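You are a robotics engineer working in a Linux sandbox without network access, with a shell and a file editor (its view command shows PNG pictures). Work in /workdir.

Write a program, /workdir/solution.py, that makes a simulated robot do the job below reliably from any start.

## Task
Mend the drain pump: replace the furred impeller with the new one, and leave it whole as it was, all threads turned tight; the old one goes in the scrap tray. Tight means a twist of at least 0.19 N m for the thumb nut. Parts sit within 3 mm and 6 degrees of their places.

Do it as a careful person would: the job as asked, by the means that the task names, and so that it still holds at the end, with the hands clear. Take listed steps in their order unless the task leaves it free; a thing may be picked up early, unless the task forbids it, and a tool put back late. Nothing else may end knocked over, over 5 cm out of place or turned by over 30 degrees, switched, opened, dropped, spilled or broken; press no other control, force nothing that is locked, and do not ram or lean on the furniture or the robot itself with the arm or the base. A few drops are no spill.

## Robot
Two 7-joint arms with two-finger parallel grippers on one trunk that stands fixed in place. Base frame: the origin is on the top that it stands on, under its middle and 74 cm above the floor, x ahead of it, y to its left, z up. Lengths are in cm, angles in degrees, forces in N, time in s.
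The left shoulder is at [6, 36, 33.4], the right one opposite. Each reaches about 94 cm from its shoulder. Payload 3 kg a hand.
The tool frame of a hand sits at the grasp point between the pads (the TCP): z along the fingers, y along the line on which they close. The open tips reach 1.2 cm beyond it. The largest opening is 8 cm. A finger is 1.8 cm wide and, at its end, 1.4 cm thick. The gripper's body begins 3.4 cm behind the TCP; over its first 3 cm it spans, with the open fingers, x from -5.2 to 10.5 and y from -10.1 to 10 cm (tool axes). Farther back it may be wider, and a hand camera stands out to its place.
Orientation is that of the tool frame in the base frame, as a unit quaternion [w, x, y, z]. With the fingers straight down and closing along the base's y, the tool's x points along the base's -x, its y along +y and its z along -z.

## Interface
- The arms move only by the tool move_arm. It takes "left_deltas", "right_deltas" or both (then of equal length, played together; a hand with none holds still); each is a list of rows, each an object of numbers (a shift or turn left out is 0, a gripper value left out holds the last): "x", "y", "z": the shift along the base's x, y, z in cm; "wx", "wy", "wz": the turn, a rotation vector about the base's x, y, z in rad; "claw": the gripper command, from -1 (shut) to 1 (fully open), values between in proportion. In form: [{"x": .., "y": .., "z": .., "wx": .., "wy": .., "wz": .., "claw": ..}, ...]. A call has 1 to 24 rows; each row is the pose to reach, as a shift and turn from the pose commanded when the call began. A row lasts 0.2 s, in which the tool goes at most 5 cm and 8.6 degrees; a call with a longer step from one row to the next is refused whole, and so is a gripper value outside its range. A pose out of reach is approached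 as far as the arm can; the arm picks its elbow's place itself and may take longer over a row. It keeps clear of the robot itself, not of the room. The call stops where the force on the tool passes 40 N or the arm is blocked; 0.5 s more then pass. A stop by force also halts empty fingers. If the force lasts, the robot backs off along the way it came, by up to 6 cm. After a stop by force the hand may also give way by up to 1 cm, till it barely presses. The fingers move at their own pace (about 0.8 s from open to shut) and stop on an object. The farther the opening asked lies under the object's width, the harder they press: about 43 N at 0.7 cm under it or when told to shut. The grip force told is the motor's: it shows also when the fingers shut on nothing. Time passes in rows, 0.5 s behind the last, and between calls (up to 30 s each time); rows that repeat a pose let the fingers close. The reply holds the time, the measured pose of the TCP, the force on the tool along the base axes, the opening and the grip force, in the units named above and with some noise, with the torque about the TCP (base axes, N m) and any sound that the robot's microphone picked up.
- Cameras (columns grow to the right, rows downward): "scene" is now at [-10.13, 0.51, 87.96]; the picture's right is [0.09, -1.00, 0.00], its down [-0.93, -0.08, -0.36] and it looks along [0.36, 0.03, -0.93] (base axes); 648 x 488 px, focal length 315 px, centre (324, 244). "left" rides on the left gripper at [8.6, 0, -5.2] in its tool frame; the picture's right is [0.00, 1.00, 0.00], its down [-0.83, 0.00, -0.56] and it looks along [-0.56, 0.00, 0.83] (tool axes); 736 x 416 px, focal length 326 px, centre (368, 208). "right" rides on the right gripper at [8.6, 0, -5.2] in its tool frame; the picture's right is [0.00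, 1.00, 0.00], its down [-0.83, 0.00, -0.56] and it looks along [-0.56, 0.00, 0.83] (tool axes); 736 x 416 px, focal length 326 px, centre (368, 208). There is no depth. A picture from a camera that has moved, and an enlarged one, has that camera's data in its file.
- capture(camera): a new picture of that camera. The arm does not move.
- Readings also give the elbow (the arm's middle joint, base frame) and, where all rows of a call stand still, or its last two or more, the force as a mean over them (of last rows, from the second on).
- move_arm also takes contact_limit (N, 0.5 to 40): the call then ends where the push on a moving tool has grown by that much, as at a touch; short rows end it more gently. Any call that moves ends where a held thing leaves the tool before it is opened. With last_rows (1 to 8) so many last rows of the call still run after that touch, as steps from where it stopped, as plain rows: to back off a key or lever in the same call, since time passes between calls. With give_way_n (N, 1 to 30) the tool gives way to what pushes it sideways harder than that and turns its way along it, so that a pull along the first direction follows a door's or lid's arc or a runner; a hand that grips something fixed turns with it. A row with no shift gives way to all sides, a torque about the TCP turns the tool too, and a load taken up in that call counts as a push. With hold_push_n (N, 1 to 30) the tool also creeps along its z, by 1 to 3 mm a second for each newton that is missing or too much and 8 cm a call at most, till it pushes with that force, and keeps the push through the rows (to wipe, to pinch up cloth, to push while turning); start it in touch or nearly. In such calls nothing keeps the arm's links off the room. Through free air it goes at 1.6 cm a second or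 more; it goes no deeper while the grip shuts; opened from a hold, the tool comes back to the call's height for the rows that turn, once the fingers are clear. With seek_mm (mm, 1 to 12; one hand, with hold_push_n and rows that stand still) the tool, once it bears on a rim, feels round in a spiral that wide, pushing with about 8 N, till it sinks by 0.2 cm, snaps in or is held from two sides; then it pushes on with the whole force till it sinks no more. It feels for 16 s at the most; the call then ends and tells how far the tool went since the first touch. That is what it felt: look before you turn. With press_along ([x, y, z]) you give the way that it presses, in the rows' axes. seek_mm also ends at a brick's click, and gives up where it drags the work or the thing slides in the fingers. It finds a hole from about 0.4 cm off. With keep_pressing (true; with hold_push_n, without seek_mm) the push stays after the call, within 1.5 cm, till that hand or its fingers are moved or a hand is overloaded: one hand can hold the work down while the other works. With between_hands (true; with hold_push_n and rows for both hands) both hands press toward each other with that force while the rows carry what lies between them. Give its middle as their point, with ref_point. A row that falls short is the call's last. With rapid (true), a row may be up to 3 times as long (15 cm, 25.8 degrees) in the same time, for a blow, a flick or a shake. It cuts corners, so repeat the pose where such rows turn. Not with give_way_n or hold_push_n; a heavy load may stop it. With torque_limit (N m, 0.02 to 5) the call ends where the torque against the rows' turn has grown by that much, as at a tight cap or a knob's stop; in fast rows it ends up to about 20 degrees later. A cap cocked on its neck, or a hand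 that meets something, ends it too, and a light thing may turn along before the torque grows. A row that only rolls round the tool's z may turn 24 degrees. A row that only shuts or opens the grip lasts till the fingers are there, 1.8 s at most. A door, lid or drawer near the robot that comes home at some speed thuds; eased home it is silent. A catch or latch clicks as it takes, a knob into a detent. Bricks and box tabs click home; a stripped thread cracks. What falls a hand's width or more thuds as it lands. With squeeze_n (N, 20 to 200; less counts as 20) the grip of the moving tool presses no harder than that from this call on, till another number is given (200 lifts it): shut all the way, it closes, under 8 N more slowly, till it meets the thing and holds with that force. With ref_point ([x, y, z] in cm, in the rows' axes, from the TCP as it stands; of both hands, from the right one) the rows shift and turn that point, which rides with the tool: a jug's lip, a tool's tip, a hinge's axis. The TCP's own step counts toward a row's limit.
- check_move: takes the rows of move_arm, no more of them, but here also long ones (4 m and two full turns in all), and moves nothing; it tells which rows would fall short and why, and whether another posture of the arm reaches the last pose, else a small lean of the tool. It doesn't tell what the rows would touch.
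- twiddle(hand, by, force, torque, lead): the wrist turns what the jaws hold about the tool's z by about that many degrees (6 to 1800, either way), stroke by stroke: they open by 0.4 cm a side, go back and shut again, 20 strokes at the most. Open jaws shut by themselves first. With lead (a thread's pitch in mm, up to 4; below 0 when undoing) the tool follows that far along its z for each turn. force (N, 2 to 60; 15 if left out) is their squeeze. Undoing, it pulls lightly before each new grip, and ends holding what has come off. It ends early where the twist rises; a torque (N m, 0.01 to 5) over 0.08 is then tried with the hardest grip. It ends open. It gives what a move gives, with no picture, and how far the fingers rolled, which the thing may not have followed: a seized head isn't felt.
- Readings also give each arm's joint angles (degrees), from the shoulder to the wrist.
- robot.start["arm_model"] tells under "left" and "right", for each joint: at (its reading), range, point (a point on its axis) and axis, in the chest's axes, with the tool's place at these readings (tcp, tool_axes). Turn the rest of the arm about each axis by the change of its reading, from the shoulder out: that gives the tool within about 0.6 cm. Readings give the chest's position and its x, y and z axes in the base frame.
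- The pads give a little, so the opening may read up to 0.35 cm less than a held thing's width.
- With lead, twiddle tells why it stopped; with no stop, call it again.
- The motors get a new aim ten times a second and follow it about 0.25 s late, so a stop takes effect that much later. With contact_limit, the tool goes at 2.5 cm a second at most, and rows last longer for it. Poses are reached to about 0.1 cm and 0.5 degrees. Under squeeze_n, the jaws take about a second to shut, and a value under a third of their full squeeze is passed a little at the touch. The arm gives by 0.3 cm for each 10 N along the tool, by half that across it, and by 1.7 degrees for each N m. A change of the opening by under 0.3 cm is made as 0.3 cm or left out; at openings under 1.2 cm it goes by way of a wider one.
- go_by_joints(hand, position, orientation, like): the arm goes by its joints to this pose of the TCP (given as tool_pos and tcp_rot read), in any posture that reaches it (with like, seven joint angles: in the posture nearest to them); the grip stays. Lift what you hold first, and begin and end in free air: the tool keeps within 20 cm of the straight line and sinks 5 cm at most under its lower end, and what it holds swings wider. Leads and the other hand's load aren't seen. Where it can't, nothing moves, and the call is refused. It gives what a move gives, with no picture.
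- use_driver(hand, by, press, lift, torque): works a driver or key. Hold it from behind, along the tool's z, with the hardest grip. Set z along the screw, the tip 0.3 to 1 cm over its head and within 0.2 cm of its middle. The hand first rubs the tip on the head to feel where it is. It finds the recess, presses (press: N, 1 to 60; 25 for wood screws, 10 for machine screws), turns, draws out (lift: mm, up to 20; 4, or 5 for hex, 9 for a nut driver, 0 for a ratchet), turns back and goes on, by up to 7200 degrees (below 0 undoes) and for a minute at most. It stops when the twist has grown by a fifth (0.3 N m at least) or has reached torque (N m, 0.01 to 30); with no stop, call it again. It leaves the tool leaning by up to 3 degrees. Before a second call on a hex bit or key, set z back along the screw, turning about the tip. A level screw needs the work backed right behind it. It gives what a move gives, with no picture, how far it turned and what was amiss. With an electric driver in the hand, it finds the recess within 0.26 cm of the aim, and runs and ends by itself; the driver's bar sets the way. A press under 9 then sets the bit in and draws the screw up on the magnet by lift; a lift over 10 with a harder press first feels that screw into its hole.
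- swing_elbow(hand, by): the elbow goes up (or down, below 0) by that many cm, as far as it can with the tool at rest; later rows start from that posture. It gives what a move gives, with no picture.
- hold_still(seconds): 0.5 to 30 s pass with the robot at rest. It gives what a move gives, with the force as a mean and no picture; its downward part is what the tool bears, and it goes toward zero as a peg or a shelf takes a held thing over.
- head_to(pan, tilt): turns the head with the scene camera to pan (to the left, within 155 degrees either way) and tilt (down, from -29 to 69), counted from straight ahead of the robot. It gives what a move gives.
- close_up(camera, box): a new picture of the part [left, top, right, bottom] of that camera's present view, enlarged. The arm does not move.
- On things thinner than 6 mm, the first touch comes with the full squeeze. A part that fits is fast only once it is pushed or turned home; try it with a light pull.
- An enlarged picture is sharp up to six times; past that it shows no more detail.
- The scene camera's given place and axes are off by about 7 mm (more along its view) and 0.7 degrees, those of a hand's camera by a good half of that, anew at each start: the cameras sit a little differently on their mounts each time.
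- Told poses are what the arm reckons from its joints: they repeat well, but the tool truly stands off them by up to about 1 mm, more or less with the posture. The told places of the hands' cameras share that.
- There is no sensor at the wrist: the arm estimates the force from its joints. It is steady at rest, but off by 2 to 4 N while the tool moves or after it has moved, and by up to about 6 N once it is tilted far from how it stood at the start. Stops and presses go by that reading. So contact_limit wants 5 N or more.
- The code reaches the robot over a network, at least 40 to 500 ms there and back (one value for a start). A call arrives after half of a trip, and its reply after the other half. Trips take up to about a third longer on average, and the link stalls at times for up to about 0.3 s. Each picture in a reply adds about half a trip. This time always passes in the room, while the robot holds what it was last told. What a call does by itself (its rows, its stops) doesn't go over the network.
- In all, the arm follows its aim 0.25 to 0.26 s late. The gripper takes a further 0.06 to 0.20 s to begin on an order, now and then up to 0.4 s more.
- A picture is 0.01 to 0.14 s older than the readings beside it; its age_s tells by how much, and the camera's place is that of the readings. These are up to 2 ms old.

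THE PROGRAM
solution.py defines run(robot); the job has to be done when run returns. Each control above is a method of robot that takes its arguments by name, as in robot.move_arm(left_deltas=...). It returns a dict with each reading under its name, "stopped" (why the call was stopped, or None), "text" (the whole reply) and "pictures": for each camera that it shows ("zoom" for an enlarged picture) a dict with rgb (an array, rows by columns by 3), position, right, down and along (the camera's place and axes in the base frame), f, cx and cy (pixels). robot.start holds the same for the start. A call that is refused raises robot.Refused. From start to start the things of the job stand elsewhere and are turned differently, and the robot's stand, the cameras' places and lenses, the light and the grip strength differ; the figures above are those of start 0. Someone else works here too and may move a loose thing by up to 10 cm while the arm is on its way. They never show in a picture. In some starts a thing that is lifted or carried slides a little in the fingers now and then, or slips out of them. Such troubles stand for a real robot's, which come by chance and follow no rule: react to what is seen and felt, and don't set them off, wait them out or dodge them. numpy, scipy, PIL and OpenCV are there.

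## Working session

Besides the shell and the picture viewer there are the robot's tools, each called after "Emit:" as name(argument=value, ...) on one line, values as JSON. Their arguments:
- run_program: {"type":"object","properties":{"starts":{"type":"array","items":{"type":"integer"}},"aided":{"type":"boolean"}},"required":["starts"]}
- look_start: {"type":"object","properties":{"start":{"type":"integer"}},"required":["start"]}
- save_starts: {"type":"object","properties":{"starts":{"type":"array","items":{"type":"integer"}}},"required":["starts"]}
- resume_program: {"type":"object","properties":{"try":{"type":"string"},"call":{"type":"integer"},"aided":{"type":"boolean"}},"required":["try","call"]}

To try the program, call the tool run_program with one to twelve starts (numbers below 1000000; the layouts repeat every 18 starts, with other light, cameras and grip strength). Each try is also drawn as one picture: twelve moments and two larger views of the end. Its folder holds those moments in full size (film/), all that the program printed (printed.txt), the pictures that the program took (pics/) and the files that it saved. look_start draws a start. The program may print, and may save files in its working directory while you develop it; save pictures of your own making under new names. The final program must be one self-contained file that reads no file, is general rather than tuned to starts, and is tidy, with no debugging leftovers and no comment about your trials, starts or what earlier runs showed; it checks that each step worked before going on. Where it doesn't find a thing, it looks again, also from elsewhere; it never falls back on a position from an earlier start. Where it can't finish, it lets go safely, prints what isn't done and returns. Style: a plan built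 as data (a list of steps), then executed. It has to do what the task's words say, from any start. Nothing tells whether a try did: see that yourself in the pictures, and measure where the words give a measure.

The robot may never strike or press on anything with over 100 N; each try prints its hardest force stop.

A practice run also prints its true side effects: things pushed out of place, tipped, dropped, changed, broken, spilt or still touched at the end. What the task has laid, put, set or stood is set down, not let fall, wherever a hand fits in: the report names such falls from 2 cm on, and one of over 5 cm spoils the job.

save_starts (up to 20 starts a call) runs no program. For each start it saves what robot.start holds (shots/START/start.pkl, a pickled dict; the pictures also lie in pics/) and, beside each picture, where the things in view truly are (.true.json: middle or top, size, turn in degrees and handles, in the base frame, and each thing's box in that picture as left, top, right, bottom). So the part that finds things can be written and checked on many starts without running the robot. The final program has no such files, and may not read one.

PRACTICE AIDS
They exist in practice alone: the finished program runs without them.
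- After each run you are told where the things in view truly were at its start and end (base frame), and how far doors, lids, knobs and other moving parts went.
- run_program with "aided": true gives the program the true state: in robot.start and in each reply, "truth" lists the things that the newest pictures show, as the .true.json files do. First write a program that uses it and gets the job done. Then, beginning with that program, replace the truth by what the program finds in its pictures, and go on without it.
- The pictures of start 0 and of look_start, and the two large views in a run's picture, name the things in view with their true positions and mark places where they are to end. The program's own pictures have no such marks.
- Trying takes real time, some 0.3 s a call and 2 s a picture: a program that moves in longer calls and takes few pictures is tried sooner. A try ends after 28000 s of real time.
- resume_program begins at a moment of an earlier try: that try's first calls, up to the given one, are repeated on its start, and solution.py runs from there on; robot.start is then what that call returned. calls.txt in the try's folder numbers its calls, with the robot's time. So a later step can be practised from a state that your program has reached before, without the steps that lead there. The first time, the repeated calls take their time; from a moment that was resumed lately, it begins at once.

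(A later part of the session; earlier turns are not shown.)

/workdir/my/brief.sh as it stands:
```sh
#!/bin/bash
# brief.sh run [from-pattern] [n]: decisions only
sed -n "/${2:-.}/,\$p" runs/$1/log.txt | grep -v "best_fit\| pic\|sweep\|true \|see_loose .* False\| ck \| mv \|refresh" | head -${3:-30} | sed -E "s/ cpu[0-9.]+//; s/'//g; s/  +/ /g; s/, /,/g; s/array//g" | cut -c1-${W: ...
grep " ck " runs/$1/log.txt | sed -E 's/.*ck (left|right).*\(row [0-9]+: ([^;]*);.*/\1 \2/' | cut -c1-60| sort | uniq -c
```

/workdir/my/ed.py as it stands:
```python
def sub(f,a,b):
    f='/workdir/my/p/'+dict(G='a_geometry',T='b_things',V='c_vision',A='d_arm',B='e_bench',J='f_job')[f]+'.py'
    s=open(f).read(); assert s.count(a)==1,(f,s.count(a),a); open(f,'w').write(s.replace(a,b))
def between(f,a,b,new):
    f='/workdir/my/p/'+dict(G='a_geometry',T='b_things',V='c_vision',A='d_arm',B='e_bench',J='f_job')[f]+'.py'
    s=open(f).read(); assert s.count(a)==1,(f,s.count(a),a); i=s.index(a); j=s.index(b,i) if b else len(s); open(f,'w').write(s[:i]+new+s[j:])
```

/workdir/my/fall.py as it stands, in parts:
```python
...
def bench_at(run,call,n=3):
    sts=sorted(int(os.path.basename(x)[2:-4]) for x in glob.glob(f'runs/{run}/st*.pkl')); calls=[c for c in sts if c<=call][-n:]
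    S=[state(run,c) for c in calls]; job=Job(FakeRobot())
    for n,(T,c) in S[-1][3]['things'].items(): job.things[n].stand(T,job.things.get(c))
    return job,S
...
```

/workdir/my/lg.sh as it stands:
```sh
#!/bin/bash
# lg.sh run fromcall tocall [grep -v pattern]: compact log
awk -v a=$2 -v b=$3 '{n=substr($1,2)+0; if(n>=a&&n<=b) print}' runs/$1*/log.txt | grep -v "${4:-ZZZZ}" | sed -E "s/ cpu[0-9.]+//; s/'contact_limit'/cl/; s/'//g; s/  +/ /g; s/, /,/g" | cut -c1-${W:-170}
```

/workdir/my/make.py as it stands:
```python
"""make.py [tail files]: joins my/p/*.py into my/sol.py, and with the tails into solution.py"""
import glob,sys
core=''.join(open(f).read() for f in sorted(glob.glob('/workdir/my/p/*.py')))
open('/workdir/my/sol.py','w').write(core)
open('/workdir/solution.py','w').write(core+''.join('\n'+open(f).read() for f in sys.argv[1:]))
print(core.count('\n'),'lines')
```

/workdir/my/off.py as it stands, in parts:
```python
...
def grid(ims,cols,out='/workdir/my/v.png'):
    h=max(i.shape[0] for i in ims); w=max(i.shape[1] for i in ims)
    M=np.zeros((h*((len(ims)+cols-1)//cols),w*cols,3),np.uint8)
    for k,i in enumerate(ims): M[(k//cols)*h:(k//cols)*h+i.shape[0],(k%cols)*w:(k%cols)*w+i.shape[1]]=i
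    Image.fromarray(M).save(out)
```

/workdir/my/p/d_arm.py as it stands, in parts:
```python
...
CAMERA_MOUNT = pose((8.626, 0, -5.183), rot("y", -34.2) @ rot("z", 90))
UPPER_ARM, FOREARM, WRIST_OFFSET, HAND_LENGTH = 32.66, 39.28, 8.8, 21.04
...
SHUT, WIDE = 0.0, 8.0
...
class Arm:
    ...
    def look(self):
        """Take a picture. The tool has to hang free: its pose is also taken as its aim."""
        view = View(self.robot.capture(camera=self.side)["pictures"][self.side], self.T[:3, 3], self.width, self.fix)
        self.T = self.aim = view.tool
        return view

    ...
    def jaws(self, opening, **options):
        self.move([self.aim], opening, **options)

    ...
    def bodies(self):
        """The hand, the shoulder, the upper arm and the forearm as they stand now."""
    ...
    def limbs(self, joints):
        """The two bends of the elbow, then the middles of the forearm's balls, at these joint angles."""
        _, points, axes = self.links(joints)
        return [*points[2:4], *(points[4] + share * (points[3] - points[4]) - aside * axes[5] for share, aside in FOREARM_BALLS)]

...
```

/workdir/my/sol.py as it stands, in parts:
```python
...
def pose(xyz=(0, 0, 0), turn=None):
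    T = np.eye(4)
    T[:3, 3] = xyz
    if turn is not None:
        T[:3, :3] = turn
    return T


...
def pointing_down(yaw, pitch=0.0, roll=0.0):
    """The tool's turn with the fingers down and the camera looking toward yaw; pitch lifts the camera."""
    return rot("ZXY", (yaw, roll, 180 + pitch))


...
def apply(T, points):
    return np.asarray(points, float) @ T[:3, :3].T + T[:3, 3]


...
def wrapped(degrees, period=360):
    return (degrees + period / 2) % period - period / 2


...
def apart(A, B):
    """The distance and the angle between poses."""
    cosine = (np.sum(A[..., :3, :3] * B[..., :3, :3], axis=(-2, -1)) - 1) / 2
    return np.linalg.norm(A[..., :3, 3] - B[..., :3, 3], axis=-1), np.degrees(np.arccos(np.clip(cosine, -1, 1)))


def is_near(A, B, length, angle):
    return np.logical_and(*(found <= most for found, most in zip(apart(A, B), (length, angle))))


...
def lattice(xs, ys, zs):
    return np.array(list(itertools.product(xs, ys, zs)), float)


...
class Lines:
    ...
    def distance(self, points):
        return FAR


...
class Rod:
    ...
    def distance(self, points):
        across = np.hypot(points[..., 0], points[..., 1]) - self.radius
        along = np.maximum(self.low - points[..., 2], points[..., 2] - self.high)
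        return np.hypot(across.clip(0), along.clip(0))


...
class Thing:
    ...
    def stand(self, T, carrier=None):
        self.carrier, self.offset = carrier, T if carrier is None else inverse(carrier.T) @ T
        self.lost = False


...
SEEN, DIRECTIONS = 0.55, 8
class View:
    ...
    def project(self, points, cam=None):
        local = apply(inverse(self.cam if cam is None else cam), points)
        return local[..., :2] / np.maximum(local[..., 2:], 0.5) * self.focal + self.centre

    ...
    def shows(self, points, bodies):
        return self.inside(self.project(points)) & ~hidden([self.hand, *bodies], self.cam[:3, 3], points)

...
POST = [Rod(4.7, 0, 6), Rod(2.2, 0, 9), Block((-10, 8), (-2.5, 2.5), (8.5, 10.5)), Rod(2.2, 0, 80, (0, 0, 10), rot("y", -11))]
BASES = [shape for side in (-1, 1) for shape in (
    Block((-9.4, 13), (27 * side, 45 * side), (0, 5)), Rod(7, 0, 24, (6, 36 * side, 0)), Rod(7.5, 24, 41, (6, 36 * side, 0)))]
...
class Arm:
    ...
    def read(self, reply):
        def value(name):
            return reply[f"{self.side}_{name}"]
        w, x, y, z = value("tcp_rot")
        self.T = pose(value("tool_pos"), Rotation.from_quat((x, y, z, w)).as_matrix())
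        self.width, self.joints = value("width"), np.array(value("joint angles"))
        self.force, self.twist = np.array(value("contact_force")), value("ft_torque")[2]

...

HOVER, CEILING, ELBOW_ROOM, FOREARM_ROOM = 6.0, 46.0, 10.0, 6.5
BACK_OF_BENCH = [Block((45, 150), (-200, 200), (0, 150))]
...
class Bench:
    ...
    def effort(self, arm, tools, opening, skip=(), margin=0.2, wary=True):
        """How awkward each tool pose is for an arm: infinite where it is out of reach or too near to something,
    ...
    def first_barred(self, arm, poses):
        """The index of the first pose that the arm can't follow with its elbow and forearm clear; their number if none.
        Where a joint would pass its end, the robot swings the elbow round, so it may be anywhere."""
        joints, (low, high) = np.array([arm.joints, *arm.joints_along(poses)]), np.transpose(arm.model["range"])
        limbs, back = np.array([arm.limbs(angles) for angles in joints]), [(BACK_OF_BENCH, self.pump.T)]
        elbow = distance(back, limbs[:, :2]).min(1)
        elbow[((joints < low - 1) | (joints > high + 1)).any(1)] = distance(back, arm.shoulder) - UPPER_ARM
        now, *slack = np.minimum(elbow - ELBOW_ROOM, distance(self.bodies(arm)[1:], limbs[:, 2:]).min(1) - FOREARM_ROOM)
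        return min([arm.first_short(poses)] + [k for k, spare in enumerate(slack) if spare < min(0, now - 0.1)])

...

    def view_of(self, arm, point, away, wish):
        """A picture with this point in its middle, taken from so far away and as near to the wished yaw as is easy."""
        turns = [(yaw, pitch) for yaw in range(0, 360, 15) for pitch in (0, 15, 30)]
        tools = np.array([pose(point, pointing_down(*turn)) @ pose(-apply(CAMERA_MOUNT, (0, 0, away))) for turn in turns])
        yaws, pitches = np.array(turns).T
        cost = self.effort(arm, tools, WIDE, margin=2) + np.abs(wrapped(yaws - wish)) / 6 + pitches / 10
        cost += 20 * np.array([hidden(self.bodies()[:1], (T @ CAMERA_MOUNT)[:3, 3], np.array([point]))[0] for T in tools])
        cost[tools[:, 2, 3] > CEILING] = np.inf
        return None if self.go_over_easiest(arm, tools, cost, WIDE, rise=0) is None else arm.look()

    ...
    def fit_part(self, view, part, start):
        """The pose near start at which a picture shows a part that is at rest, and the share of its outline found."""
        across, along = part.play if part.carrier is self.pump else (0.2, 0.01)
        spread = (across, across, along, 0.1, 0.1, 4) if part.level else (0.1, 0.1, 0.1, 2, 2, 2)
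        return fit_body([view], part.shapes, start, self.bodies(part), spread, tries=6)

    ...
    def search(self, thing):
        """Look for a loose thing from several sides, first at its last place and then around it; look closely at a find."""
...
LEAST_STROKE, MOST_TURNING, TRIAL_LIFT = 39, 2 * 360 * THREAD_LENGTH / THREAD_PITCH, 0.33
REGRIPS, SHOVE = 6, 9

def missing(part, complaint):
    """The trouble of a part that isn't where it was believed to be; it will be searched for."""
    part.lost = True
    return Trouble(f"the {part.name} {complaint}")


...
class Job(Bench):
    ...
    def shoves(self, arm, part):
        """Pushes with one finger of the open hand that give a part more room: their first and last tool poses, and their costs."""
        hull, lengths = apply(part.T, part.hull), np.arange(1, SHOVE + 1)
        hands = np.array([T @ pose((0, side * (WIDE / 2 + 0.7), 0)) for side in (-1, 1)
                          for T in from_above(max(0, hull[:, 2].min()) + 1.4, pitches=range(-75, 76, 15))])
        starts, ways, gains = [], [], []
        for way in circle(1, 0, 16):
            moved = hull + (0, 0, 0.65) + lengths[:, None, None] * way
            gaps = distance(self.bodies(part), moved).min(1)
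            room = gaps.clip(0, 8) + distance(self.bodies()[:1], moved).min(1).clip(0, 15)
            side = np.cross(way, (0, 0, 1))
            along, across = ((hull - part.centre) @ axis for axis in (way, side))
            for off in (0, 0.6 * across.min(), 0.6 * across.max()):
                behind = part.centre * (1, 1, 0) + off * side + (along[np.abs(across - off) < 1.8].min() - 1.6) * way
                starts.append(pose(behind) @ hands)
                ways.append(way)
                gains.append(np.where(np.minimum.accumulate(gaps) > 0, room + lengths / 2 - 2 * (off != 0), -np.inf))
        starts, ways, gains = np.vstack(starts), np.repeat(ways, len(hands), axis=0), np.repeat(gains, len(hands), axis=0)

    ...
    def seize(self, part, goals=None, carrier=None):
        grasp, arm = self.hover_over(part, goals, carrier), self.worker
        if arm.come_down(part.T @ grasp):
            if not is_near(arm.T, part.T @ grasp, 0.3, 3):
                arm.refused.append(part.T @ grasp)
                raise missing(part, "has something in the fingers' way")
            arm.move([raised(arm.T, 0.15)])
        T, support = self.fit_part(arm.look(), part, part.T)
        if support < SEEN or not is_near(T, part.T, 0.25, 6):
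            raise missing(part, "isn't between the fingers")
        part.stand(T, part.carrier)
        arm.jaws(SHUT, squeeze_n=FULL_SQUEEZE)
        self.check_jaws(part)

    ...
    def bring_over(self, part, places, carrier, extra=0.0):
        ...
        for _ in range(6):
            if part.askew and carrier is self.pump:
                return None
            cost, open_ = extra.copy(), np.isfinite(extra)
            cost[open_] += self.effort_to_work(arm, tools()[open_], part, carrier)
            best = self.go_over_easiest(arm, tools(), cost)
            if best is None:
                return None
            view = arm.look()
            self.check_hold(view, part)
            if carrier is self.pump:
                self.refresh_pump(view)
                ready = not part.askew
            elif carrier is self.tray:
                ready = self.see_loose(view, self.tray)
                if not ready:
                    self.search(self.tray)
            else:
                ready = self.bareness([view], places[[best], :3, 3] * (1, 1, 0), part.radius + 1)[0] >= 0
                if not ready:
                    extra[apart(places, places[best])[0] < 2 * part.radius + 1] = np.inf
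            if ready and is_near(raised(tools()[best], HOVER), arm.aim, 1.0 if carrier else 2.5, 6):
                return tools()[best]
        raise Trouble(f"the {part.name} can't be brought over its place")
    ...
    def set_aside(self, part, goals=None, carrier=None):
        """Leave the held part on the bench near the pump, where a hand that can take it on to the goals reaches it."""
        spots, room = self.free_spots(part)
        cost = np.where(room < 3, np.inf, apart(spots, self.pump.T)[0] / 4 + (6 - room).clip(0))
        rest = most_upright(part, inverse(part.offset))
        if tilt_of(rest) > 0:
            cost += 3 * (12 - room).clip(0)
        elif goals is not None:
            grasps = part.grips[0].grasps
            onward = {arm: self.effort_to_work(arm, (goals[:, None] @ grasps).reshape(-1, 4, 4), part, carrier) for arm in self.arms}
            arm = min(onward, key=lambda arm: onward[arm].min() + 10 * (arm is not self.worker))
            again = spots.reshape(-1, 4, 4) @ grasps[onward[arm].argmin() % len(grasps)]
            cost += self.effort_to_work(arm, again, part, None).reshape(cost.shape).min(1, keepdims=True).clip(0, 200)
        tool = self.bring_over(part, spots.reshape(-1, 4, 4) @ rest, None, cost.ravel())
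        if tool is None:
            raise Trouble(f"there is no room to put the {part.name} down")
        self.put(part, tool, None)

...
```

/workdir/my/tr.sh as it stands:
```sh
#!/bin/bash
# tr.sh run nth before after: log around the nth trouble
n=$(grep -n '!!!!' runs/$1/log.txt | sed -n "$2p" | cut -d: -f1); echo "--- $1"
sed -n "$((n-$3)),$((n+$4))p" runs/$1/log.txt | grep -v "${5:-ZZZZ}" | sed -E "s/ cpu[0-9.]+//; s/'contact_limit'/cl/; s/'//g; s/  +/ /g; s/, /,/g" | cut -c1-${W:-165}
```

View /workdir/runs/039_start14/film.png

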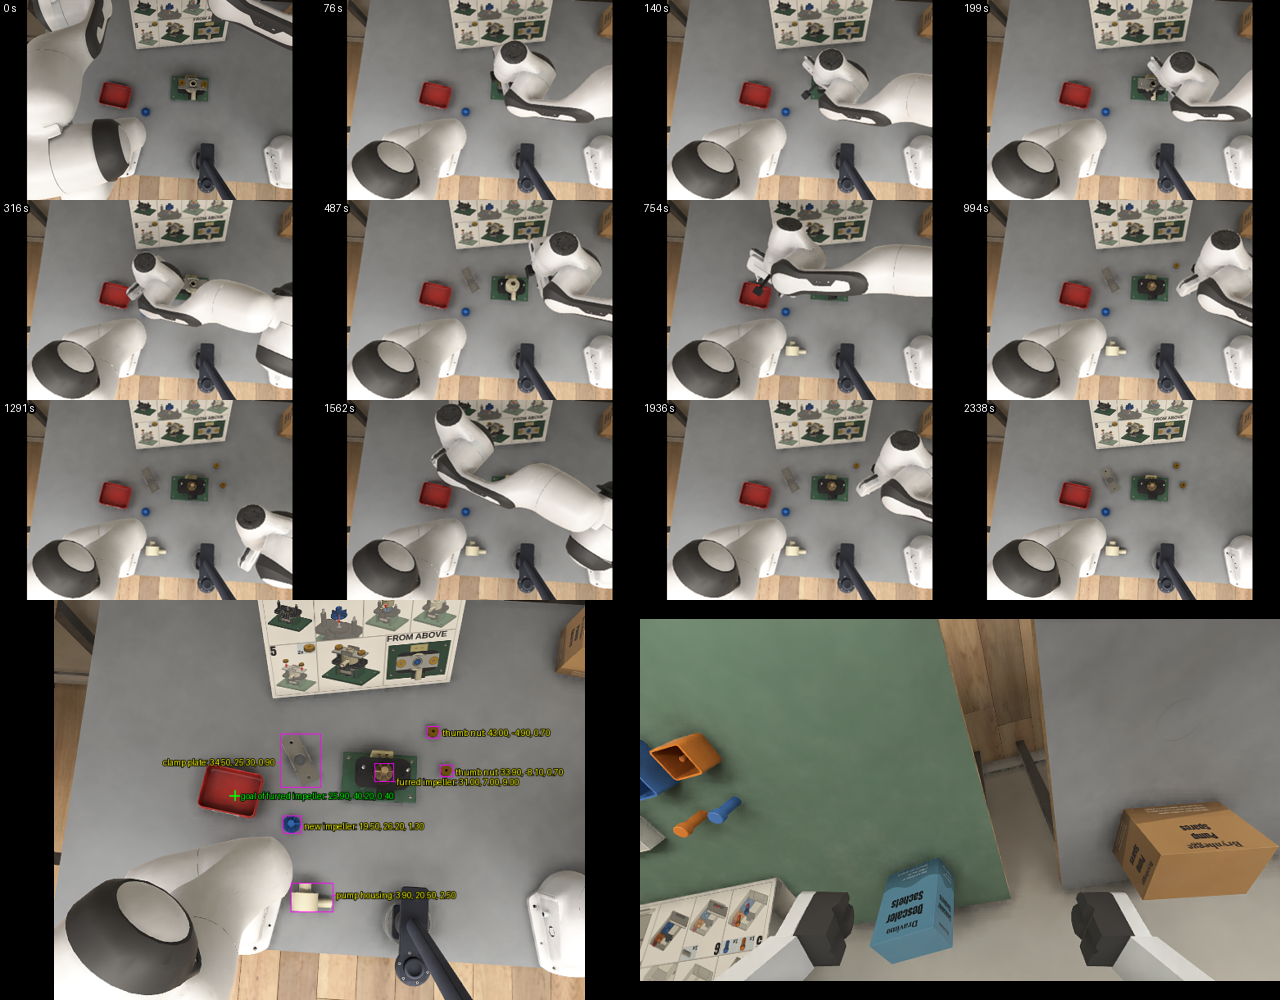

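```bash
cd /workdir && cat > /tmp/sp.py <<'E'
import glob,re,sys,numpy as np
sys.path.insert(0,'/workdir/my')
from sol import *
seen=set()
for f in sorted(glob.glob('runs/03[049]_*/log.txt'))[::-1]:
    n=int(re.search(r'start(\d+)',f)[1])%18
    if n in seen: continue
    seen.add(n); t=open(f).read()
    pump=re.search(r'calibrate \w+ \((\S+) (\S+)',t); out=[]; d={}
    for m in re.finditer(r"bring_over ([\w ]+) None \('\((\S+) (\S+)",t): d.setdefault(m[1],(float(m[2]),float(m[3])))
    print(n,'pump',pump[1],pump[2],' '.join(f"{k[:7]}({x:.0f},{y:.0f})d{distance([(POST+BASES,np.eye(4))],np.array([x,y,2.])):.0f}" for k,(x,y) in d.items()))
E
python3 /tmp/sp.py | sort -n; grep -h -B0 "held thing left" runs/0[23][0-9]_*/log.txt | grep " mv " | sed -E "s/.*mv (.) ([0-9]+) (\{[^}]*\})? ?\[([^]]*)\].* row ([0-9]+).*/\2 \3 [\4] row \5/" | tr '\n' ';' | cut -c1-2500
```

```text
0 pump 26.04 7.03 left nu(29,28)d16 right n(35,-11)d27 clamp p(44,-29)d31 pump ho(8,16)d11
1 pump 25.98 2.02 left nu(35,-13)d26 right n(38,-4)d31 clamp p(44,-28)d31 pump ho(41,5)d34
2 pump 38.10 -22.59 left nu(38,-5)d31 right n(29,-11)d23 clamp p(32,4)d25 pump ho(53,-17)d41 furred (17,13)d14
3 pump 25.94 7.01 left nu(32,-8)d25 right n(38,-14)d28 clamp p(47,-17)d35 pump ho(59,-20)d46
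4 pump 30.99 2.06 left nu(34,-13)d25 right n(28,23)d16 clamp p(37,-25)d24 pump ho(16,8)d12
5 pump 12.74 -2.75 left nu(31,-3)d24 right n(19,15)d13 clamp p(28,30)d15 pump ho(46,6)d38 new imp(46,33)d33
6 pump 21.02 -2.98 left nu(30,-18)d19 right n(30,-33)d17 clamp p(27,-27)d14 pump ho(21,-18)d12
7 pump 30.97 17.04 left nu(25,-1)d18 right n(16,17)d10 clamp p(31,-10)d25 pump ho(16,8)d12
8 pump 30.99 7.02 left nu(34,-8)d27 right n(31,25)d18 clamp p(28,34)d15 pump ho(40,25)d27
9 pump 30.98 7.01 left nu(34,-8)d27 right n(43,-8)d35 clamp p(31,28)d18 pump ho(40,-17)d29 new imp(19,-14)d14
10 pump 31.03 6.97 left nu(40,22)d27 right n(31,25)d18 clamp p(28,-20)d17 pump ho(43,-20)d31
11 pump 31.04 7.04 left nu(46,4)d39 right n(34,-8)d27 clamp p(43,-11)d34 pump ho(13,16)d11
12 pump 26.02 1.98 left nu(35,17)d24 right n(35,-13)d26 clamp p(32,29)d19 pump ho(44,-22)d31
13 pump 25.97 1.99 left nu(38,-10)d30 right n(41,11)d32 clamp p(44,-22)d31 pump ho(11,11)d11
14 pump 30.98 7.04 left nu(34,-8)d27 right n(43,-5)d36 clamp p(34,25)d21
15 pump 25.94 2.02 left nu(38,-10)d30 right n(20,17)d12 clamp p(41,-19)d29 pump ho(56,-31)d43 new imp(26,-31)d13
16 pump 30.97 7.05 left nu(34,-8)d27 right n(40,22)d27 clamp p(40,-17)d29 pump ho(37,31)d24
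17 pump 31.00 2.00 left nu(40,-13)d30 right n(19,14)d14 clamp p(25,20)d14 pump ho(43,2)d36
3  [34.96, -13.05, 7.47] row 3;13  [29.31, 18.19, 14.37] row 7;3  [26.02, 7.06, 18.5] row 3;24  [33.91, -0.39, 13.98] row 15;7 {'contact_limit': 15} [24.99, 22.96, 3.92] row 5;5 {'contact_limit': 15} [31.09, 6.92, 14.71] row 5;12  [20.53, 7.42, 20.22] row 4;3  [38.07, -1.09, 11.19] row 3;10  [37.93, -3.49, 14.01] row 6;9  [33.61, -21.6, 17.6] row 7;5 {'contact_limit': 38} [38.15, -22.75, 13.16] row 5;5 {'contact_limit': 10} [26.02, 2.44, 15.3] row 5;5 {'contact_limit': 10} [46.25, 4.0, 4.02] row 5;8 {'contact_limit': 6} [43.04, -13.9, 6.6] row 3;5 {'contact_limit': 10} [43.21, -18.16, 3.98] row 5;3  [25.91, 6.58, 19.11] row 3;3  [31.04, 6.55, 15.79] row 1;3  [31.0, -2.61, 19.12] row 3;7 {'contact_limit': 6} [25.13, 22.87, 5.46] row 7;3  [39.92, -13.01, 7.46] row 3;14  [39.12, -11.22, 12.37] row 9;17  [30.91, 25.07, 7.8] row 17;10  [16.01, 13.07, 11.18] row 10;3  [31.28, -12.72, 7.46] row 3;20  [24.69, 27.12, 8.33] row 20;
```

```bash
cd /workdir && cat > /tmp/e3.py <<'E'
import sys; sys.path.insert(0,'/workdir/my')
from ed import *
sub('J','''        cost = np.where(room < 3, np.inf, apart(spots, self.pump.T)[0] / 4 + (6 - room).clip(0))
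''','''        cost = np.where(room < 3, np.inf, apart(spots, self.pump.T)[0] / 4 + (6 - room).clip(0))
        cost += 0.7 * (OPEN_BENCH - distance(self.bodies()[:1], spots[..., :3, 3])).clip(0)
''')
sub('J','''            room = gaps.clip(0, 8) + distance(self.bodies()[:1], moved).min(1).clip(0, 15)
''','''            room = gaps.clip(0, 8) + distance(self.bodies()[:1], moved).min(1).clip(0, 15) + moved[..., 0].min(1).clip(None, OPEN_BENCH)
''')
sub('J','REGRIPS, SHOVE = 6, 9','REGRIPS, SHOVE, OPEN_BENCH = 6, 9, 22')
sub('B','ELBOW_ROOM, FOREARM_ROOM = 6.0, 46.0, 10.0, 6.5','ELBOW_ROOM, FOREARM_ROOM, JOINT_ROOM = 6.0, 46.0, 12.5, 6.5, 4.0')
sub('B','''        elbow = distance(back, limbs[:, :2]).min(1)
        elbow[((joints < low - 1) | (joints > high + 1)).any(1)] = distance(back, arm.shoulder) - UPPER_ARM
''','''        elbow, to_end = distance(back, limbs[:, :2]).min(1), np.minimum(joints - low, high - joints).min(1)
        elbow[to_end < min(JOINT_ROOM, to_end[0] - 1)] = distance(back, arm.shoulder) - UPPER_ARM
''')
sub('B','Where a joint would pass its end','Where a joint comes to its end')
between('B','    def view_of(self, arm, point, away, wish):','        cost += 20 * np.array([hidden','''    def view_of(self, arm, point, away, wish):
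        """A picture with this point in its middle, if possible from so far away, as near to the wished yaw as is easy."""
        choices = lattice(range(0, 360, 15), (0, 15, 30), (away, away + 12))
        tools = np.array([pose(point, pointing_down(yaw, pitch)) @ pose(-apply(CAMERA_MOUNT, (0, 0, far))) for yaw, pitch, far in choices])
        yaws, pitches, fars = choices.T
        cost = self.effort(arm, tools, WIDE, margin=2) + np.abs(wrapped(yaws - wish)) / 6 + pitches / 10 + 30 * (fars > away)
''')
between('J','''        T, support = self.fit_part(arm.look(), part, part.T)''','        arm.jaws(SHUT, squeeze_n=FULL','''        view = arm.look()
        if view.shows(apply(part.T, part.hull), self.bodies(part)).mean() > 0.4:
            T, support = self.fit_part(view, part, part.T)
            if support < SEEN or not is_near(T, part.T, 0.25, 6):
                arm.refused += [] if part.carrier is self.pump else [part.T @ grasp]
                raise missing(part, "isn't between the fingers")
            part.stand(T, part.carrier)
''')
E
python3 /tmp/e3.py && python3 my/make.py my/t_log.py && W=170 my/lg.sh 039_start14 276 330 "best_fit\|true\| ck \|pic" | head -30; python3 my/reach.py 039_start14:290:pump 039_start14:320:pump; ls runs/039_start14/st* | tr '\n' ' ' | sed 's/runs.039_start14.//g' | cut -c1-900
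```

```text
1713 lines
[276 569s] see_fallen pump housing reach15 0.90 (4.75 23.50 2.87 y-93.6 l91.0) TRUE [([7.6,21.7,2.5],85.0,90)]
[276 569s] see_fallen pump housing reach3 0.92 (4.75 23.51 2.86 y85.7 l90.9) TRUE [([7.6,21.7,2.5],85.0,90)]
[276 569s] note_lie pump housing (4.75 23.51 2.86 y85.7 l90.9) on None
[276 569s] ==== take_off pump housing
[276 569s] go_over pump housing False
[276 569s] SHOVE pump housing (4.75 23.51 2.86 y85.7 l90.9)
[284 605s] mv r 17 [7.04,20.34,7.63] F [-1.0,-1.3,-0.2] Tz -0.07 w 7.96 g 0.1 j [81,26,4,40] e 58 
[285 607s] mv r 7 {cl: 8.0} [7.04,20.4,4.32] F [-1.0,0.1,-0.3] Tz 0.01 w 7.96 g 0.0 j [83,31,2,44] e 56 
[286 611s] mv r 14 {cl: 8.0} [7.08,20.38,1.56] F [-1.6,0.2,-0.4] Tz -0.05 w 7.96 g 0.1 j [85,36,-1,51] e 54 
[287 615s] mv r 18 {cl: 10} [14.54,15.36,1.54] F [-2.3,-0.4,-0.6] Tz -0.06 w 7.96 g 0.1 j [79,33,-5,46] e 55 
[288 620s] mv r 24 {cl: 15} [7.08,20.32,4.58] F [-2.2,-0.3,-0.8] Tz -0.12 w 7.96 g 0.0 j [82,31,3,48] e 56 
[289 622s] mv r 6 {cl: 15} [7.05,20.3,7.6] F [-0.8,-0.3,-0.6] Tz -0.04 w 7.96 g 0.1 j [78,26,7,44] e 58 
[295 628s] mv r 15 [27.55,27.96,21.8] F [-2.2,-0.9,-0.6] Tz -0.01 w 7.96 g 0.1 j [38,35,40,-48] e 56 
[299 633s] mv r 14 [27.49,38.91,21.76] F [-1.8,-1.2,-0.7] Tz -0.04 w 7.96 g 0.0 j [59,56,28,-142] e 45 
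[302 638s] mv r 14 [27.53,28.04,21.89] F [-1.3,-0.5,-1.0] Tz 0.04 w 7.96 g 0.0 j [58,29,15,-58] e 57 
[303 638s] see_fallen pump housing reach15 0.87 (6.07 22.28 2.79 y114.8 l90.9) TRUE [([9.5,22.0,2.5],115.0,90)]
[303 638s] see_fallen pump housing reach3 0.87 (6.06 22.28 2.79 y114.8 l90.9) TRUE [([9.5,22.0,2.5],115.0,90)]
[303 638s] note_lie pump housing (6.06 22.28 2.79 y114.8 l90.9) on None
[303 638s] go_over pump housing False
[303 638s] SHOVE pump housing (6.06 22.28 2.79 y114.8 l90.9)
[311 675s] mv r 22 [13.75,16.9,7.64] F [-2.4,-1.5,-1.6] Tz -0.03 w 7.96 g 0.0 j [50,32,26,47] e 56 
[312 678s] mv r 7 {cl: 8.0} [13.73,16.89,4.33] F [-2.7,-2.2,-1.9] Tz 0.02 w 7.96 g 0.1 j [51,37,25,47] e 54 
[313 681s] mv r 15 {cl: 8.0} [13.78,16.87,1.65] F [-1.8,-1.7,-1.3] Tz 0.04 w 7.96 g 0.1 j [51,41,24,45] e 52 
[314 686s] mv r 19 {cl: 10} [6.35,11.9,1.73] F [-1.4,-1.0,-1.1] Tz 0.06 w 7.96 g 0.0 j [52,35,30,46] e 55 
[315 691s] mv r 24 {cl: 15} [13.84,16.87,4.23] F [-2.4,-1.5,-1.8] Tz -0.02 w 7.96 g 0.0 j [50,37,25,46] e 54 
[316 693s] mv r 7 {cl: 15} [13.76,16.91,7.73] F [-1.7,-1.3,-2.5] Tz -0.03 w 7.96 g 0.1 j [49,33,26,47] e 56 
039_start14:290:pump [14.6 12.9  2.3] 1.7969391403855286 [('l', 248, -172, [-150.0, 15.0, 0.0], [11.0, 10.0], [8.8, -1.8]), ('r', 1047, -181, [75.0, -0.0, 0.0], [4.0, 15.0], [8.8, -1.8])] 6
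039_start14:320:pump [ 6.9 22.1  2.4] inf [('l', 69, -104, [-90.0, 45.0, 0.0], [7.0, 22.0], [7.5, -5.0]), ('r', 105, -114, [75.0, -15.0, 0.0], [7.0, 20.0], [7.5, -5.0])] 3
st004.pkl st006.pkl st008.pkl st010.pkl st012.pkl st014.pkl st019.pkl st022.pkl st025.pkl st028.pkl st031.pkl st072.pkl st077.pkl st080.pkl st083.pkl st128.pkl st131.pkl st136.pkl st139.pkl st142.pkl st146.pkl st149.pkl st152.pkl st158.pkl st163.pkl st166.pkl st169.pkl st181.pkl st184.pkl st188.pkl st191.pkl st194.pkl st198.pkl st202.pkl st205.pkl st211.pkl st216.pkl st219.pkl st222.pkl st232.pkl st235.pkl st239.pkl st242.pkl st245.pkl st249.pkl st252.pkl st255.pkl st265.pkl st268.pkl st276.pkl st296.pkl st300.pkl st303.pkl st384.pkl st387.pkl st390.pkl st394.pkl st397.pkl st400.pkl st403.pkl st406.pkl st410.pkl st413.pkl st416.pkl st420.pkl st423.pkl st426.pkl st429.pkl st433.pkl st437.pkl st440.pkl st443.pkl st447.pkl st451.pkl st454.pkl st457.pkl st461.pkl st466.pkl st469.pkl st472.pkl st476.pkl st479.pkl st482.pkl st485.pkl st488.pkl st492.pkl st495.pkl st498.pkl st502.pkl st505.pkl 
```

```bash
cd /workdir && W=175 my/brief.sh 039_start10 "DROPPED left nut" 50; W=175 my/tr.sh 039_start6 4 5 1 best_fit
```

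```text
[441 886s] DROPPED left nut (31.23 13.10 27.20 y169.6 l79.6)
[441 886s] !!!! TROUBLE practice drop
[454 905s] see_fallen left nut reach15 0.67 (34.24 7.15 5.44 y-180.0 l120.4) TRUE [([31.0,32.9,0.7],175.0,0),([31.1,24.9,0.7],-122.0,0)]
[464 925s] see_fallen left nut reach3 0.82 (34.19 7.16 10.45 y0.2 l80.3) TRUE [([31.0,32.9,0.7],175.0,0),([31.1,24.9,0.7],-122.0,0)]
[464 925s] note_lie left nut (34.19 7.16 10.45 y0.2 l80.3) on None
[464 925s] ==== screw_on left nut
[467 942s] go_over left nut (left,0,([-180.,-35.,-0.]),0)
[478 960s] see_fallen left nut reach15 0.63 (34.93 7.16 7.06 y-0.2 l82.6) TRUE [([31.0,32.9,0.7],175.0,0),([31.1,24.9,0.7],-122.0,0)]
[488 986s] see_fallen left nut reach3 0.53 (36.16 7.21 5.33 y-0.2 l66.1) TRUE [([31.0,32.9,0.7],175.0,0),([31.1,24.9,0.7],-122.0,0)]
[488 986s] see_fallen left nut reach15 0.47 (35.96 5.94 5.17 y22.4 l64.0) TRUE [([31.0,32.9,0.7],175.0,0),([31.1,24.9,0.7],-122.0,0)]
[498 1019s] see_fallen left nut reach15 0.59 (36.56 8.21 3.57 y179.3 l106.9) TRUE [([31.0,32.9,0.7],175.0,0),([31.1,24.9,0.7],-122.0,0)]
[508 1042s] see_fallen left nut reach3 0.63 (35.36 5.90 4.88 y-1.3 l17.0) TRUE [([31.0,32.9,0.7],175.0,0),([31.1,24.9,0.7],-122.0,0)]
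[508 1042s] see_fallen left nut reach15 0.49 (36.64 8.54 6.21 y179.6 l103.8) TRUE [([31.0,32.9,0.7],175.0,0),([31.1,24.9,0.7],-122.0,0)]
[514 1065s] see_loose left nut True (34.11 7.18 10.43 y0.2 l82.2)
[517 1076s] go_over left nut (left,0,([-179.,-37.,0.]),0)
[521 1081s] see_loose left nut True (33.96 7.10 10.46 y-0.0 l83.5)
[523 1088s] go_over left nut (left,0,([-179.,-39.,0.]),0)
[534 1108s] see_fallen left nut reach15 0.64 (34.52 6.14 6.71 y179.9 l123.6) TRUE [([31.0,32.9,0.7],175.0,0),([31.1,24.9,0.7],-122.0,0)]
[545 1134s] see_fallen left nut reach3 0.62 (36.23 7.93 6.02 y-0.2 l60.3) TRUE [([31.0,32.9,0.7],175.0,0),([31.1,24.9,0.7],-122.0,0)]
[545 1134s] see_fallen left nut reach15 0.64 (35.54 8.02 4.98 y-3.3 l26.6) TRUE [([31.0,32.9,0.7],175.0,0),([31.1,24.9,0.7],-122.0,0)]
[556 1165s] see_fallen left nut reach3 0.64 (34.43 7.82 6.10 y-179.8 l107.8) TRUE [([31.0,32.9,0.7],175.0,0),([31.1,24.9,0.7],-122.0,0)]
[566 1188s] see_fallen left nut reach15 0.48 (36.40 8.67 6.80 y-179.2 l95.8) TRUE [([31.0,32.9,0.7],175.0,0),([31.1,24.9,0.7],-122.0,0)]
[572 1205s] see_loose left nut True (34.04 7.17 10.43 y-0.2 l84.2)
[575 1216s] go_over left nut (left,0,([-178.,-39.,0.]),0)
[586 1234s] see_fallen left nut reach15 0.68 (36.22 7.17 5.88 y-123.0 l90.1) TRUE [([31.0,32.9,0.7],175.0,0),([31.1,24.9,0.7],-122.0,0)]
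[597 1260s] see_fallen left nut reach3 0.70 (36.12 6.05 5.45 y22.0 l60.0) TRUE [([31.0,32.9,0.7],175.0,0),([31.1,24.9,0.7],-122.0,0)]
[597 1260s] note_lie left nut (36.12 6.05 5.45 y22.0 l60.0) on None
[597 1260s] go_over left nut False
[597 1260s] SHOVE left nut (36.12 6.05 5.45 y22.0 l60.0)
[597 1260s] !!!! TROUBLE the left nut is out of the hands reach
[609 1292s] see_fallen left nut reach15 0.60 (35.44 7.46 5.02 y-46.1 l77.5) TRUE [([31.0,32.9,0.7],175.0,0),([31.1,24.9,0.7],-122.0,0)]
[619 1312s] see_fallen left nut reach3 0.68 (36.05 6.85 7.91 y179.9 l99.3) TRUE [([31.0,32.9,0.7],175.0,0),([31.1,24.9,0.7],-122.0,0)]
[619 1312s] note_lie left nut (36.05 6.85 7.91 y179.9 l99.3) on None
[619 1312s] ==== screw_on left nut
[621 1323s] go_over left nut (left,1,([ 1.,6.,-0.]),50)
[632 1341s] see_fallen left nut reach15 0.57 (34.78 7.54 6.42 y83.6 l92.7) TRUE [([31.0,32.9,0.7],175.0,0),([31.1,24.9,0.7],-122.0,0)]
[642 1367s] see_fallen left nut reach3 0.51 (35.93 6.30 6.03 y-0.0 l47.7) TRUE [([31.0,32.9,0.7],175.0,0),([31.1,24.9,0.7],-122.0,0)]
[642 1367s] see_fallen left nut reach15 0.56 (34.94 7.97 4.32 y-0.6 l7.1) TRUE [([31.0,32.9,0.7],175.0,0),([31.1,24.9,0.7],-122.0,0)]
[652 1392s] see_fallen left nut reach3 0.79 (34.24 7.61 10.58 y0.3 l81.0) TRUE [([31.0,32.9,0.7],175.0,0),([31.1,24.9,0.7],-122.0,0)]
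[652 1392s] note_lie left nut (34.24 7.61 10.58 y0.3 l81.0) on None
[655 1407s] go_over left nut (left,0,([-180.,-36.,-0.]),0)
[666 1426s] see_fallen left nut reach15 0.59 (34.78 7.53 6.71 y53.5 l79.1) TRUE [([31.0,32.9,0.7],175.0,0),([31.1,24.9,0.7],-122.0,0)]
[676 1452s] see_fallen left nut reach3 0.65 (33.95 7.12 5.79 y180.0 l121.9) TRUE [([31.0,32.9,0.7],175.0,0),([31.1,24.9,0.7],-122.0,0)]
[676 1452s] note_lie left nut (33.95 7.12 5.79 y180.0 l121.9) on None
[676 1452s] go_over left nut False
[676 1452s] SHOVE left nut (33.95 7.12 5.79 y180.0 l121.9)
[676 1452s] !!!! TROUBLE the left nut is out of the hands reach
[688 1479s] see_fallen left nut reach15 0.72 (34.11 6.49 6.03 y180.0 l120.7) TRUE [([31.0,32.9,0.7],175.0,0),([31.1,24.9,0.7],-122.0,0)]
[699 1504s] see_fallen left nut reach3 0.67 (34.82 7.75 6.77 y-0.6 l80.4) TRUE [([31.0,32.9,0.7],175.0,0),([31.1,24.9,0.7],-122.0,0)]
[699 1504s] note_lie left nut (34.82 7.75 6.77 y-0.6 l80.4) on None
      3 right joint 1, 3, 4 at its end (1 is at the shoulder)
      1 right joint 5, 6 at its end (1 is at the shoulder)
      1 right the arm would meet the other arm
      3 right the arm would meet the robot's body
--- 039_start6
[519 1170s] see_loose new impeller True (19.49 28.16 -0.00 y-4.3 l0.0)
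[520 1174s] mv r 7 {cl: 8.0} [19.55,28.16,8.53] F [0.0,-1.0,1.0] Tz -0.06 w 2.99 g 0.1 j [65,38,14,-60] e 53 ["right hand out of reach,approached as far as the arm can: row 2 
[520 1174s] !!!! TROUBLE the right arm was stopped: out of reach
[521 1175s] mv r 1 [19.54,28.15,8.5] F [-0.07,-1.08,0.95] Tz -0.06 w 3.6 g 0.0 j [65,39,14,-60] e 53 
```

```bash
cd /workdir && W=175 my/tr.sh 039_start20 2 24 1 " ck \|pic"; W=175 my/tr.sh 039_start13 3 12 0 " ck \|pic";  W=175 my/tr.sh 039_start24 3 12 0 " ck \|pic"
```

```text
--- 039_start20
[383 989s] true new impeller [38.3,-22.6,14.9] in tool [0.02 0.07 1.36] 75.0 0
[383 989s] best_fit [0.03,-0.0,-0.01,-0.5,0.26] 0.84
[383 989s] check_hold new impeller askew=False (-0.01 -0.00 2.67 y15.3 l179.5)
[383 989s] best_fit [-0.0,0.0,0.0,0.0,-0.0,-0.02] 0.95
[383 989s] refresh_pump (38.14 -22.60 -0.07 y45.0 l0.0)
[383 989s] bring_over new impeller pump ((38.14 -22.60 7.63 y45.0 l0.0),array([-120.,1.,-0.]))
[384 992s] mv l 7 {cl: 6} [38.08,-22.63,12.99] F [1.6,1.2,0.6] Tz 0.24 w 1.36 g 44.6 j [51,36,12,-52] e 54 
[385 996s] mv l 12 {cl: 6} [38.14,-22.66,11.28] F [1.3,-0.2,1.2] Tz 0.29 w 1.36 g 44.9 j [51,37,12,-52] e 54 row 12 (left hand): the force on the tool changed by as much as wa
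[386 998s] mv l 6 {hold_push_n: 9.0} [38.14,-22.66,11.28] F [0.63,1.26,8.23] Tz 0.28 w 1.36 g 45.2 j [51,37,12,-52] e 54 
[387 1000s] mv l 6 {hold_push_n: 16.5} [38.13,-22.66,11.09] F [-1.19,4.16,14.65] Tz 0.29 w 1.36 g 45.1 j [51,38,12,-52] e 54 
[388 1003s] mv l 6 {hold_push_n: 24.0} [38.13,-22.65,10.51] F [-1.89,3.88,20.51] Tz 0.2 w 1.36 g 44.5 j [51,38,12,-52] e 53 
[389 1005s] mv l 6 {hold_push_n: 30} [38.11,-22.66,10.34] F [-2.48,6.86,28.85] Tz 0.24 w 1.36 g 44.8 j [51,38,12,-51] e 53 
[390 1007s] mv l 6 {hold_push_n: 30} [38.11,-22.65,10.34] F [-2.58,3.68,29.27] Tz 0.23 w 1.36 g 45.1 j [51,38,12,-52] e 53 
[391 1009s] mv l 6 {hold_push_n: 30} [38.12,-22.65,10.34] F [-2.62,3.77,30.37] Tz 0.24 w 1.36 g 45.1 j [51,38,12,-52] e 53 
[392 1011s] mv l 2 [38.12,-22.66,10.34] F [-1.9,5.6,16.5] Tz 0.24 w 1.36 g 45.3 j [51,38,12,-51] e 53 
[393 1012s] mv l 1 [38.12,-22.65,10.33] F [0.85,0.77,1.55] Tz 0.22 w 2.97 g 0.1 j [51,38,12,-51] e 53 
[394 1014s] mv l 5 [38.08,-22.57,15.58] F [0.5,0.1,-0.2] Tz -0.03 w 2.97 g 0.0 j [50,33,13,-52] e 55 
[395 1014s] true new impeller [38.2,-22.7,9.0] in tool [-0.1 0.19 6.58] 67.0 0
[395 1014s] best_fit [-0.02,0.06,-0.0,0.0,-0.0,0.01] 0.93
[395 1014s] refresh_pump (38.09 -22.57 -0.07 y45.0 l0.0)
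[395 1014s] best_fit [0.01,-0.04,0.02,0.02,0.02,-7.8] 0.88
[395 1014s] see_on_pump new impeller True (38.12 -22.59 7.69 y37.2 l0.0)
[395 1014s] !!!! TROUBLE the new impeller doesnt sit in its place
[396 1017s] mv l 1 [38.1,-22.58,15.56] F [0.02,0.58,0.29] Tz -0.03 w 3.57 g 0.1 j [50,33,13,-52] e 55 
--- 039_start13
[347 832s] mv r 5 {cl: 15} [44.01,-22.05,4.23] F [-1.3,-0.3,-0.6] Tz 0.01 w 4.31 g 47.8 j [5,17,11,3] e 61 
[348 833s] mv r 3 [43.96,-22.04,7.75] F [-1.3,-0.4,-0.8] Tz -0.22 w 4.31 g 47.8 j [1,10,17,-2] e 63 
[350 837s] mv r 13 [25.96,1.89,18.48] F [-0.3,-1.0,0.2] Tz -0.05 w 4.31 g 47.6 j [23,-7,40,-33] e 66 
[351 837s] true clamp plate [26.0,1.9,17.6] in tool [-0.02 -0.04 0.88] 90.0 0
[351 837s] best_fit [-0.01,0.03,0.16,0.3,-0.32] 0.81
[351 837s] check_hold clamp plate askew=False (-0.03 0.02 1.76 y-90.8 l179.5)
[351 837s] best_fit [0.03,0.02,-0.0,0.0,0.0,0.03] 0.66
[351 837s] refresh_pump (26.06 1.96 -0.02 y-0.1 l0.0)
[351 837s] bring_over clamp plate pump ((26.06 1.96 10.68 y-0.1 l0.0),array([89.,-0.,0.]))
[352 840s] mv r 8 {cl: 6} [26.12,1.96,15.12] F [-1.5,-1.4,-0.3] Tz 0.0 w 4.31 g 47.7 j [21,-1,41,-29] e 65 
[353 843s] mv r 17 {cl: 6} [26.16,1.97,13.7] F [-1.1,-1.5,1.8] Tz -0.02 w 4.31 g 47.4 j [21,2,40,-26] e 65 row 11 (right hand): the force on the tool changed by as much as was
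[353 843s] !!!! TROUBLE the clamp plate catches on the way down
--- 039_start24
[426 678s] mv l 5 {cl: 15} [51.01,18.0,7.65] F [-2.5,0.4,0.7] Tz -0.1 w 2.55 g 37.3 j [-11,21,29,-6] e 60 
[427 680s] mv l 3 [50.96,18.0,11.2] F [-2.0,-0.3,-1.2] Tz -0.09 w 2.55 g 37.3 j [-15,16,34,-11] e 62 
[429 684s] mv l 19 [21.06,-3.02,18.18] F [-0.3,2.1,0.5] Tz -0.11 w 2.55 g 37.1 j [18,-11,53,-107] e 65 
[430 684s] true pump housing [19.4,-3.0,15.9] in tool [-1.6 -0.46 2.28] -90.0 0
[430 684s] best_fit [0.01,0.01,0.24,-0.23,-1.69] 0.95
[430 684s] check_hold pump housing askew=False (-0.01 -0.01 5.13 y13.0 l179.9)
[430 684s] best_fit [0.03,-0.04,0.0,-0.0,-0.0,-0.09] 0.88
[430 684s] refresh_pump (21.04 -3.00 -0.02 y-0.0 l0.0)
[430 684s] bring_over pump housing pump ((21.04 -3.00 6.98 y-0.0 l0.0),array([-167.,-0.,0.]))
[431 687s] mv l 8 {cl: 6} [21.04,-3.01,14.82] F [-0.6,-1.8,3.5] Tz -0.09 w 2.55 g 36.9 j [15,-3,55,-102] e 65 
[432 690s] mv l 17 {cl: 6} [21.08,-3.06,12.41] F [-0.5,0.1,3.8] Tz 0.06 w 2.55 g 36.8 j [14,4,53,-93] e 64 row 15 (left hand): the force on the tool changed by as much as was 
[432 690s] !!!! TROUBLE the pump housing catches on the way down
```

```bash
cd /workdir && cat my/show.py | head -50; ls runs/039_start10/st4[5-6]* runs/039_start10/st64* runs/039_start10/st65*; cat > /tmp/v1.py <<'E'
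import sys; sys.path.insert(0,'/workdir/my')
from fall import *
ims=[]
for c in (464,652):
    job,S=bench_at('039_start10',c,3)
    for v,rgb,_,_ in S:
        u,w=v.project(np.array([34.5,7,7.5])).astype(int); im=np.pad(rgb,((100,100),(100,100),(0,0)))[w:w+200,u:u+200]; ims.append(cv2.resize(im,(400,400),interpolation=cv2.INTER_CUBIC))
grid(ims,3)
E
python3 /tmp/v1.py
```

```text
"""show.py run cols call[:bodies] ...: pictures of a try with the beliefs (before the picture was used) drawn in"""
from off import *
import os
def state(run,call):
    st=pickle.load(open(f'runs/{run}/st{call:03d}.pkl','rb')); sts=sorted(int(os.path.basename(x)[2:-4]) for x in glob.glob(f'runs/{run}/st*.pkl')); fs=sorted((x for x in glob.glob(f'runs/{run}/pics/*.png') if '/000_' not in x),key=lambda x:int(os.path.basename(x).split('_')[0])); f=fs[sts.index(call)-len(sts)]
    p=pic(f); told=pose(p['position'],Rotation.from_matrix(np.array([p['right'],p['down'],p['along']]).T).as_matrix()); v=View(p,st.get('tool',told@inverse(CAMERA_MOUNT))[:3,3],st['width'],st['fix'])
    things={t.name:t for t in (make_pump(),make_tray(),make_leaflet(),make_nut('left nut',4.6),make_nut('right nut',-4.6),make_plate(),make_housing(),make_impeller('furred impeller','tan'),make_impeller('new impeller','blue'))}
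    for n,(T,c) in st['things'].items(): things[n].stand(T); things[n].on=c
    return v,p['rgb'],{n:t for n,t in things.items() if t.offset is not None},st
if __name__=='__main__':
    ims=[]
    for c in sys.argv[3:]:
        v,rgb,th,_=state(sys.argv[1],int(c)); sc=float(os.environ.get('SC',1))
        im=draw(v,[] if os.environ.get('RAW') else [t.body for t in th.values()],sc=sc,rgb=rgb,gain=float(os.environ.get('GAIN',1.2))); cv2.putText(im,c,(5,20),0,.7,(255,255,0),2); ims.append(im)
    grid(ims,int(sys.argv[2]))
runs/039_start10/st450.pkl
runs/039_start10/st454.pkl
runs/039_start10/st458.pkl
runs/039_start10/st461.pkl
runs/039_start10/st464.pkl
runs/039_start10/st468.pkl
runs/039_start10/st642.pkl
runs/039_start10/st646.pkl
runs/039_start10/st649.pkl
runs/039_start10/st652.pkl
runs/039_start10/st656.pkl
runs/039_start10/st659.pkl
```

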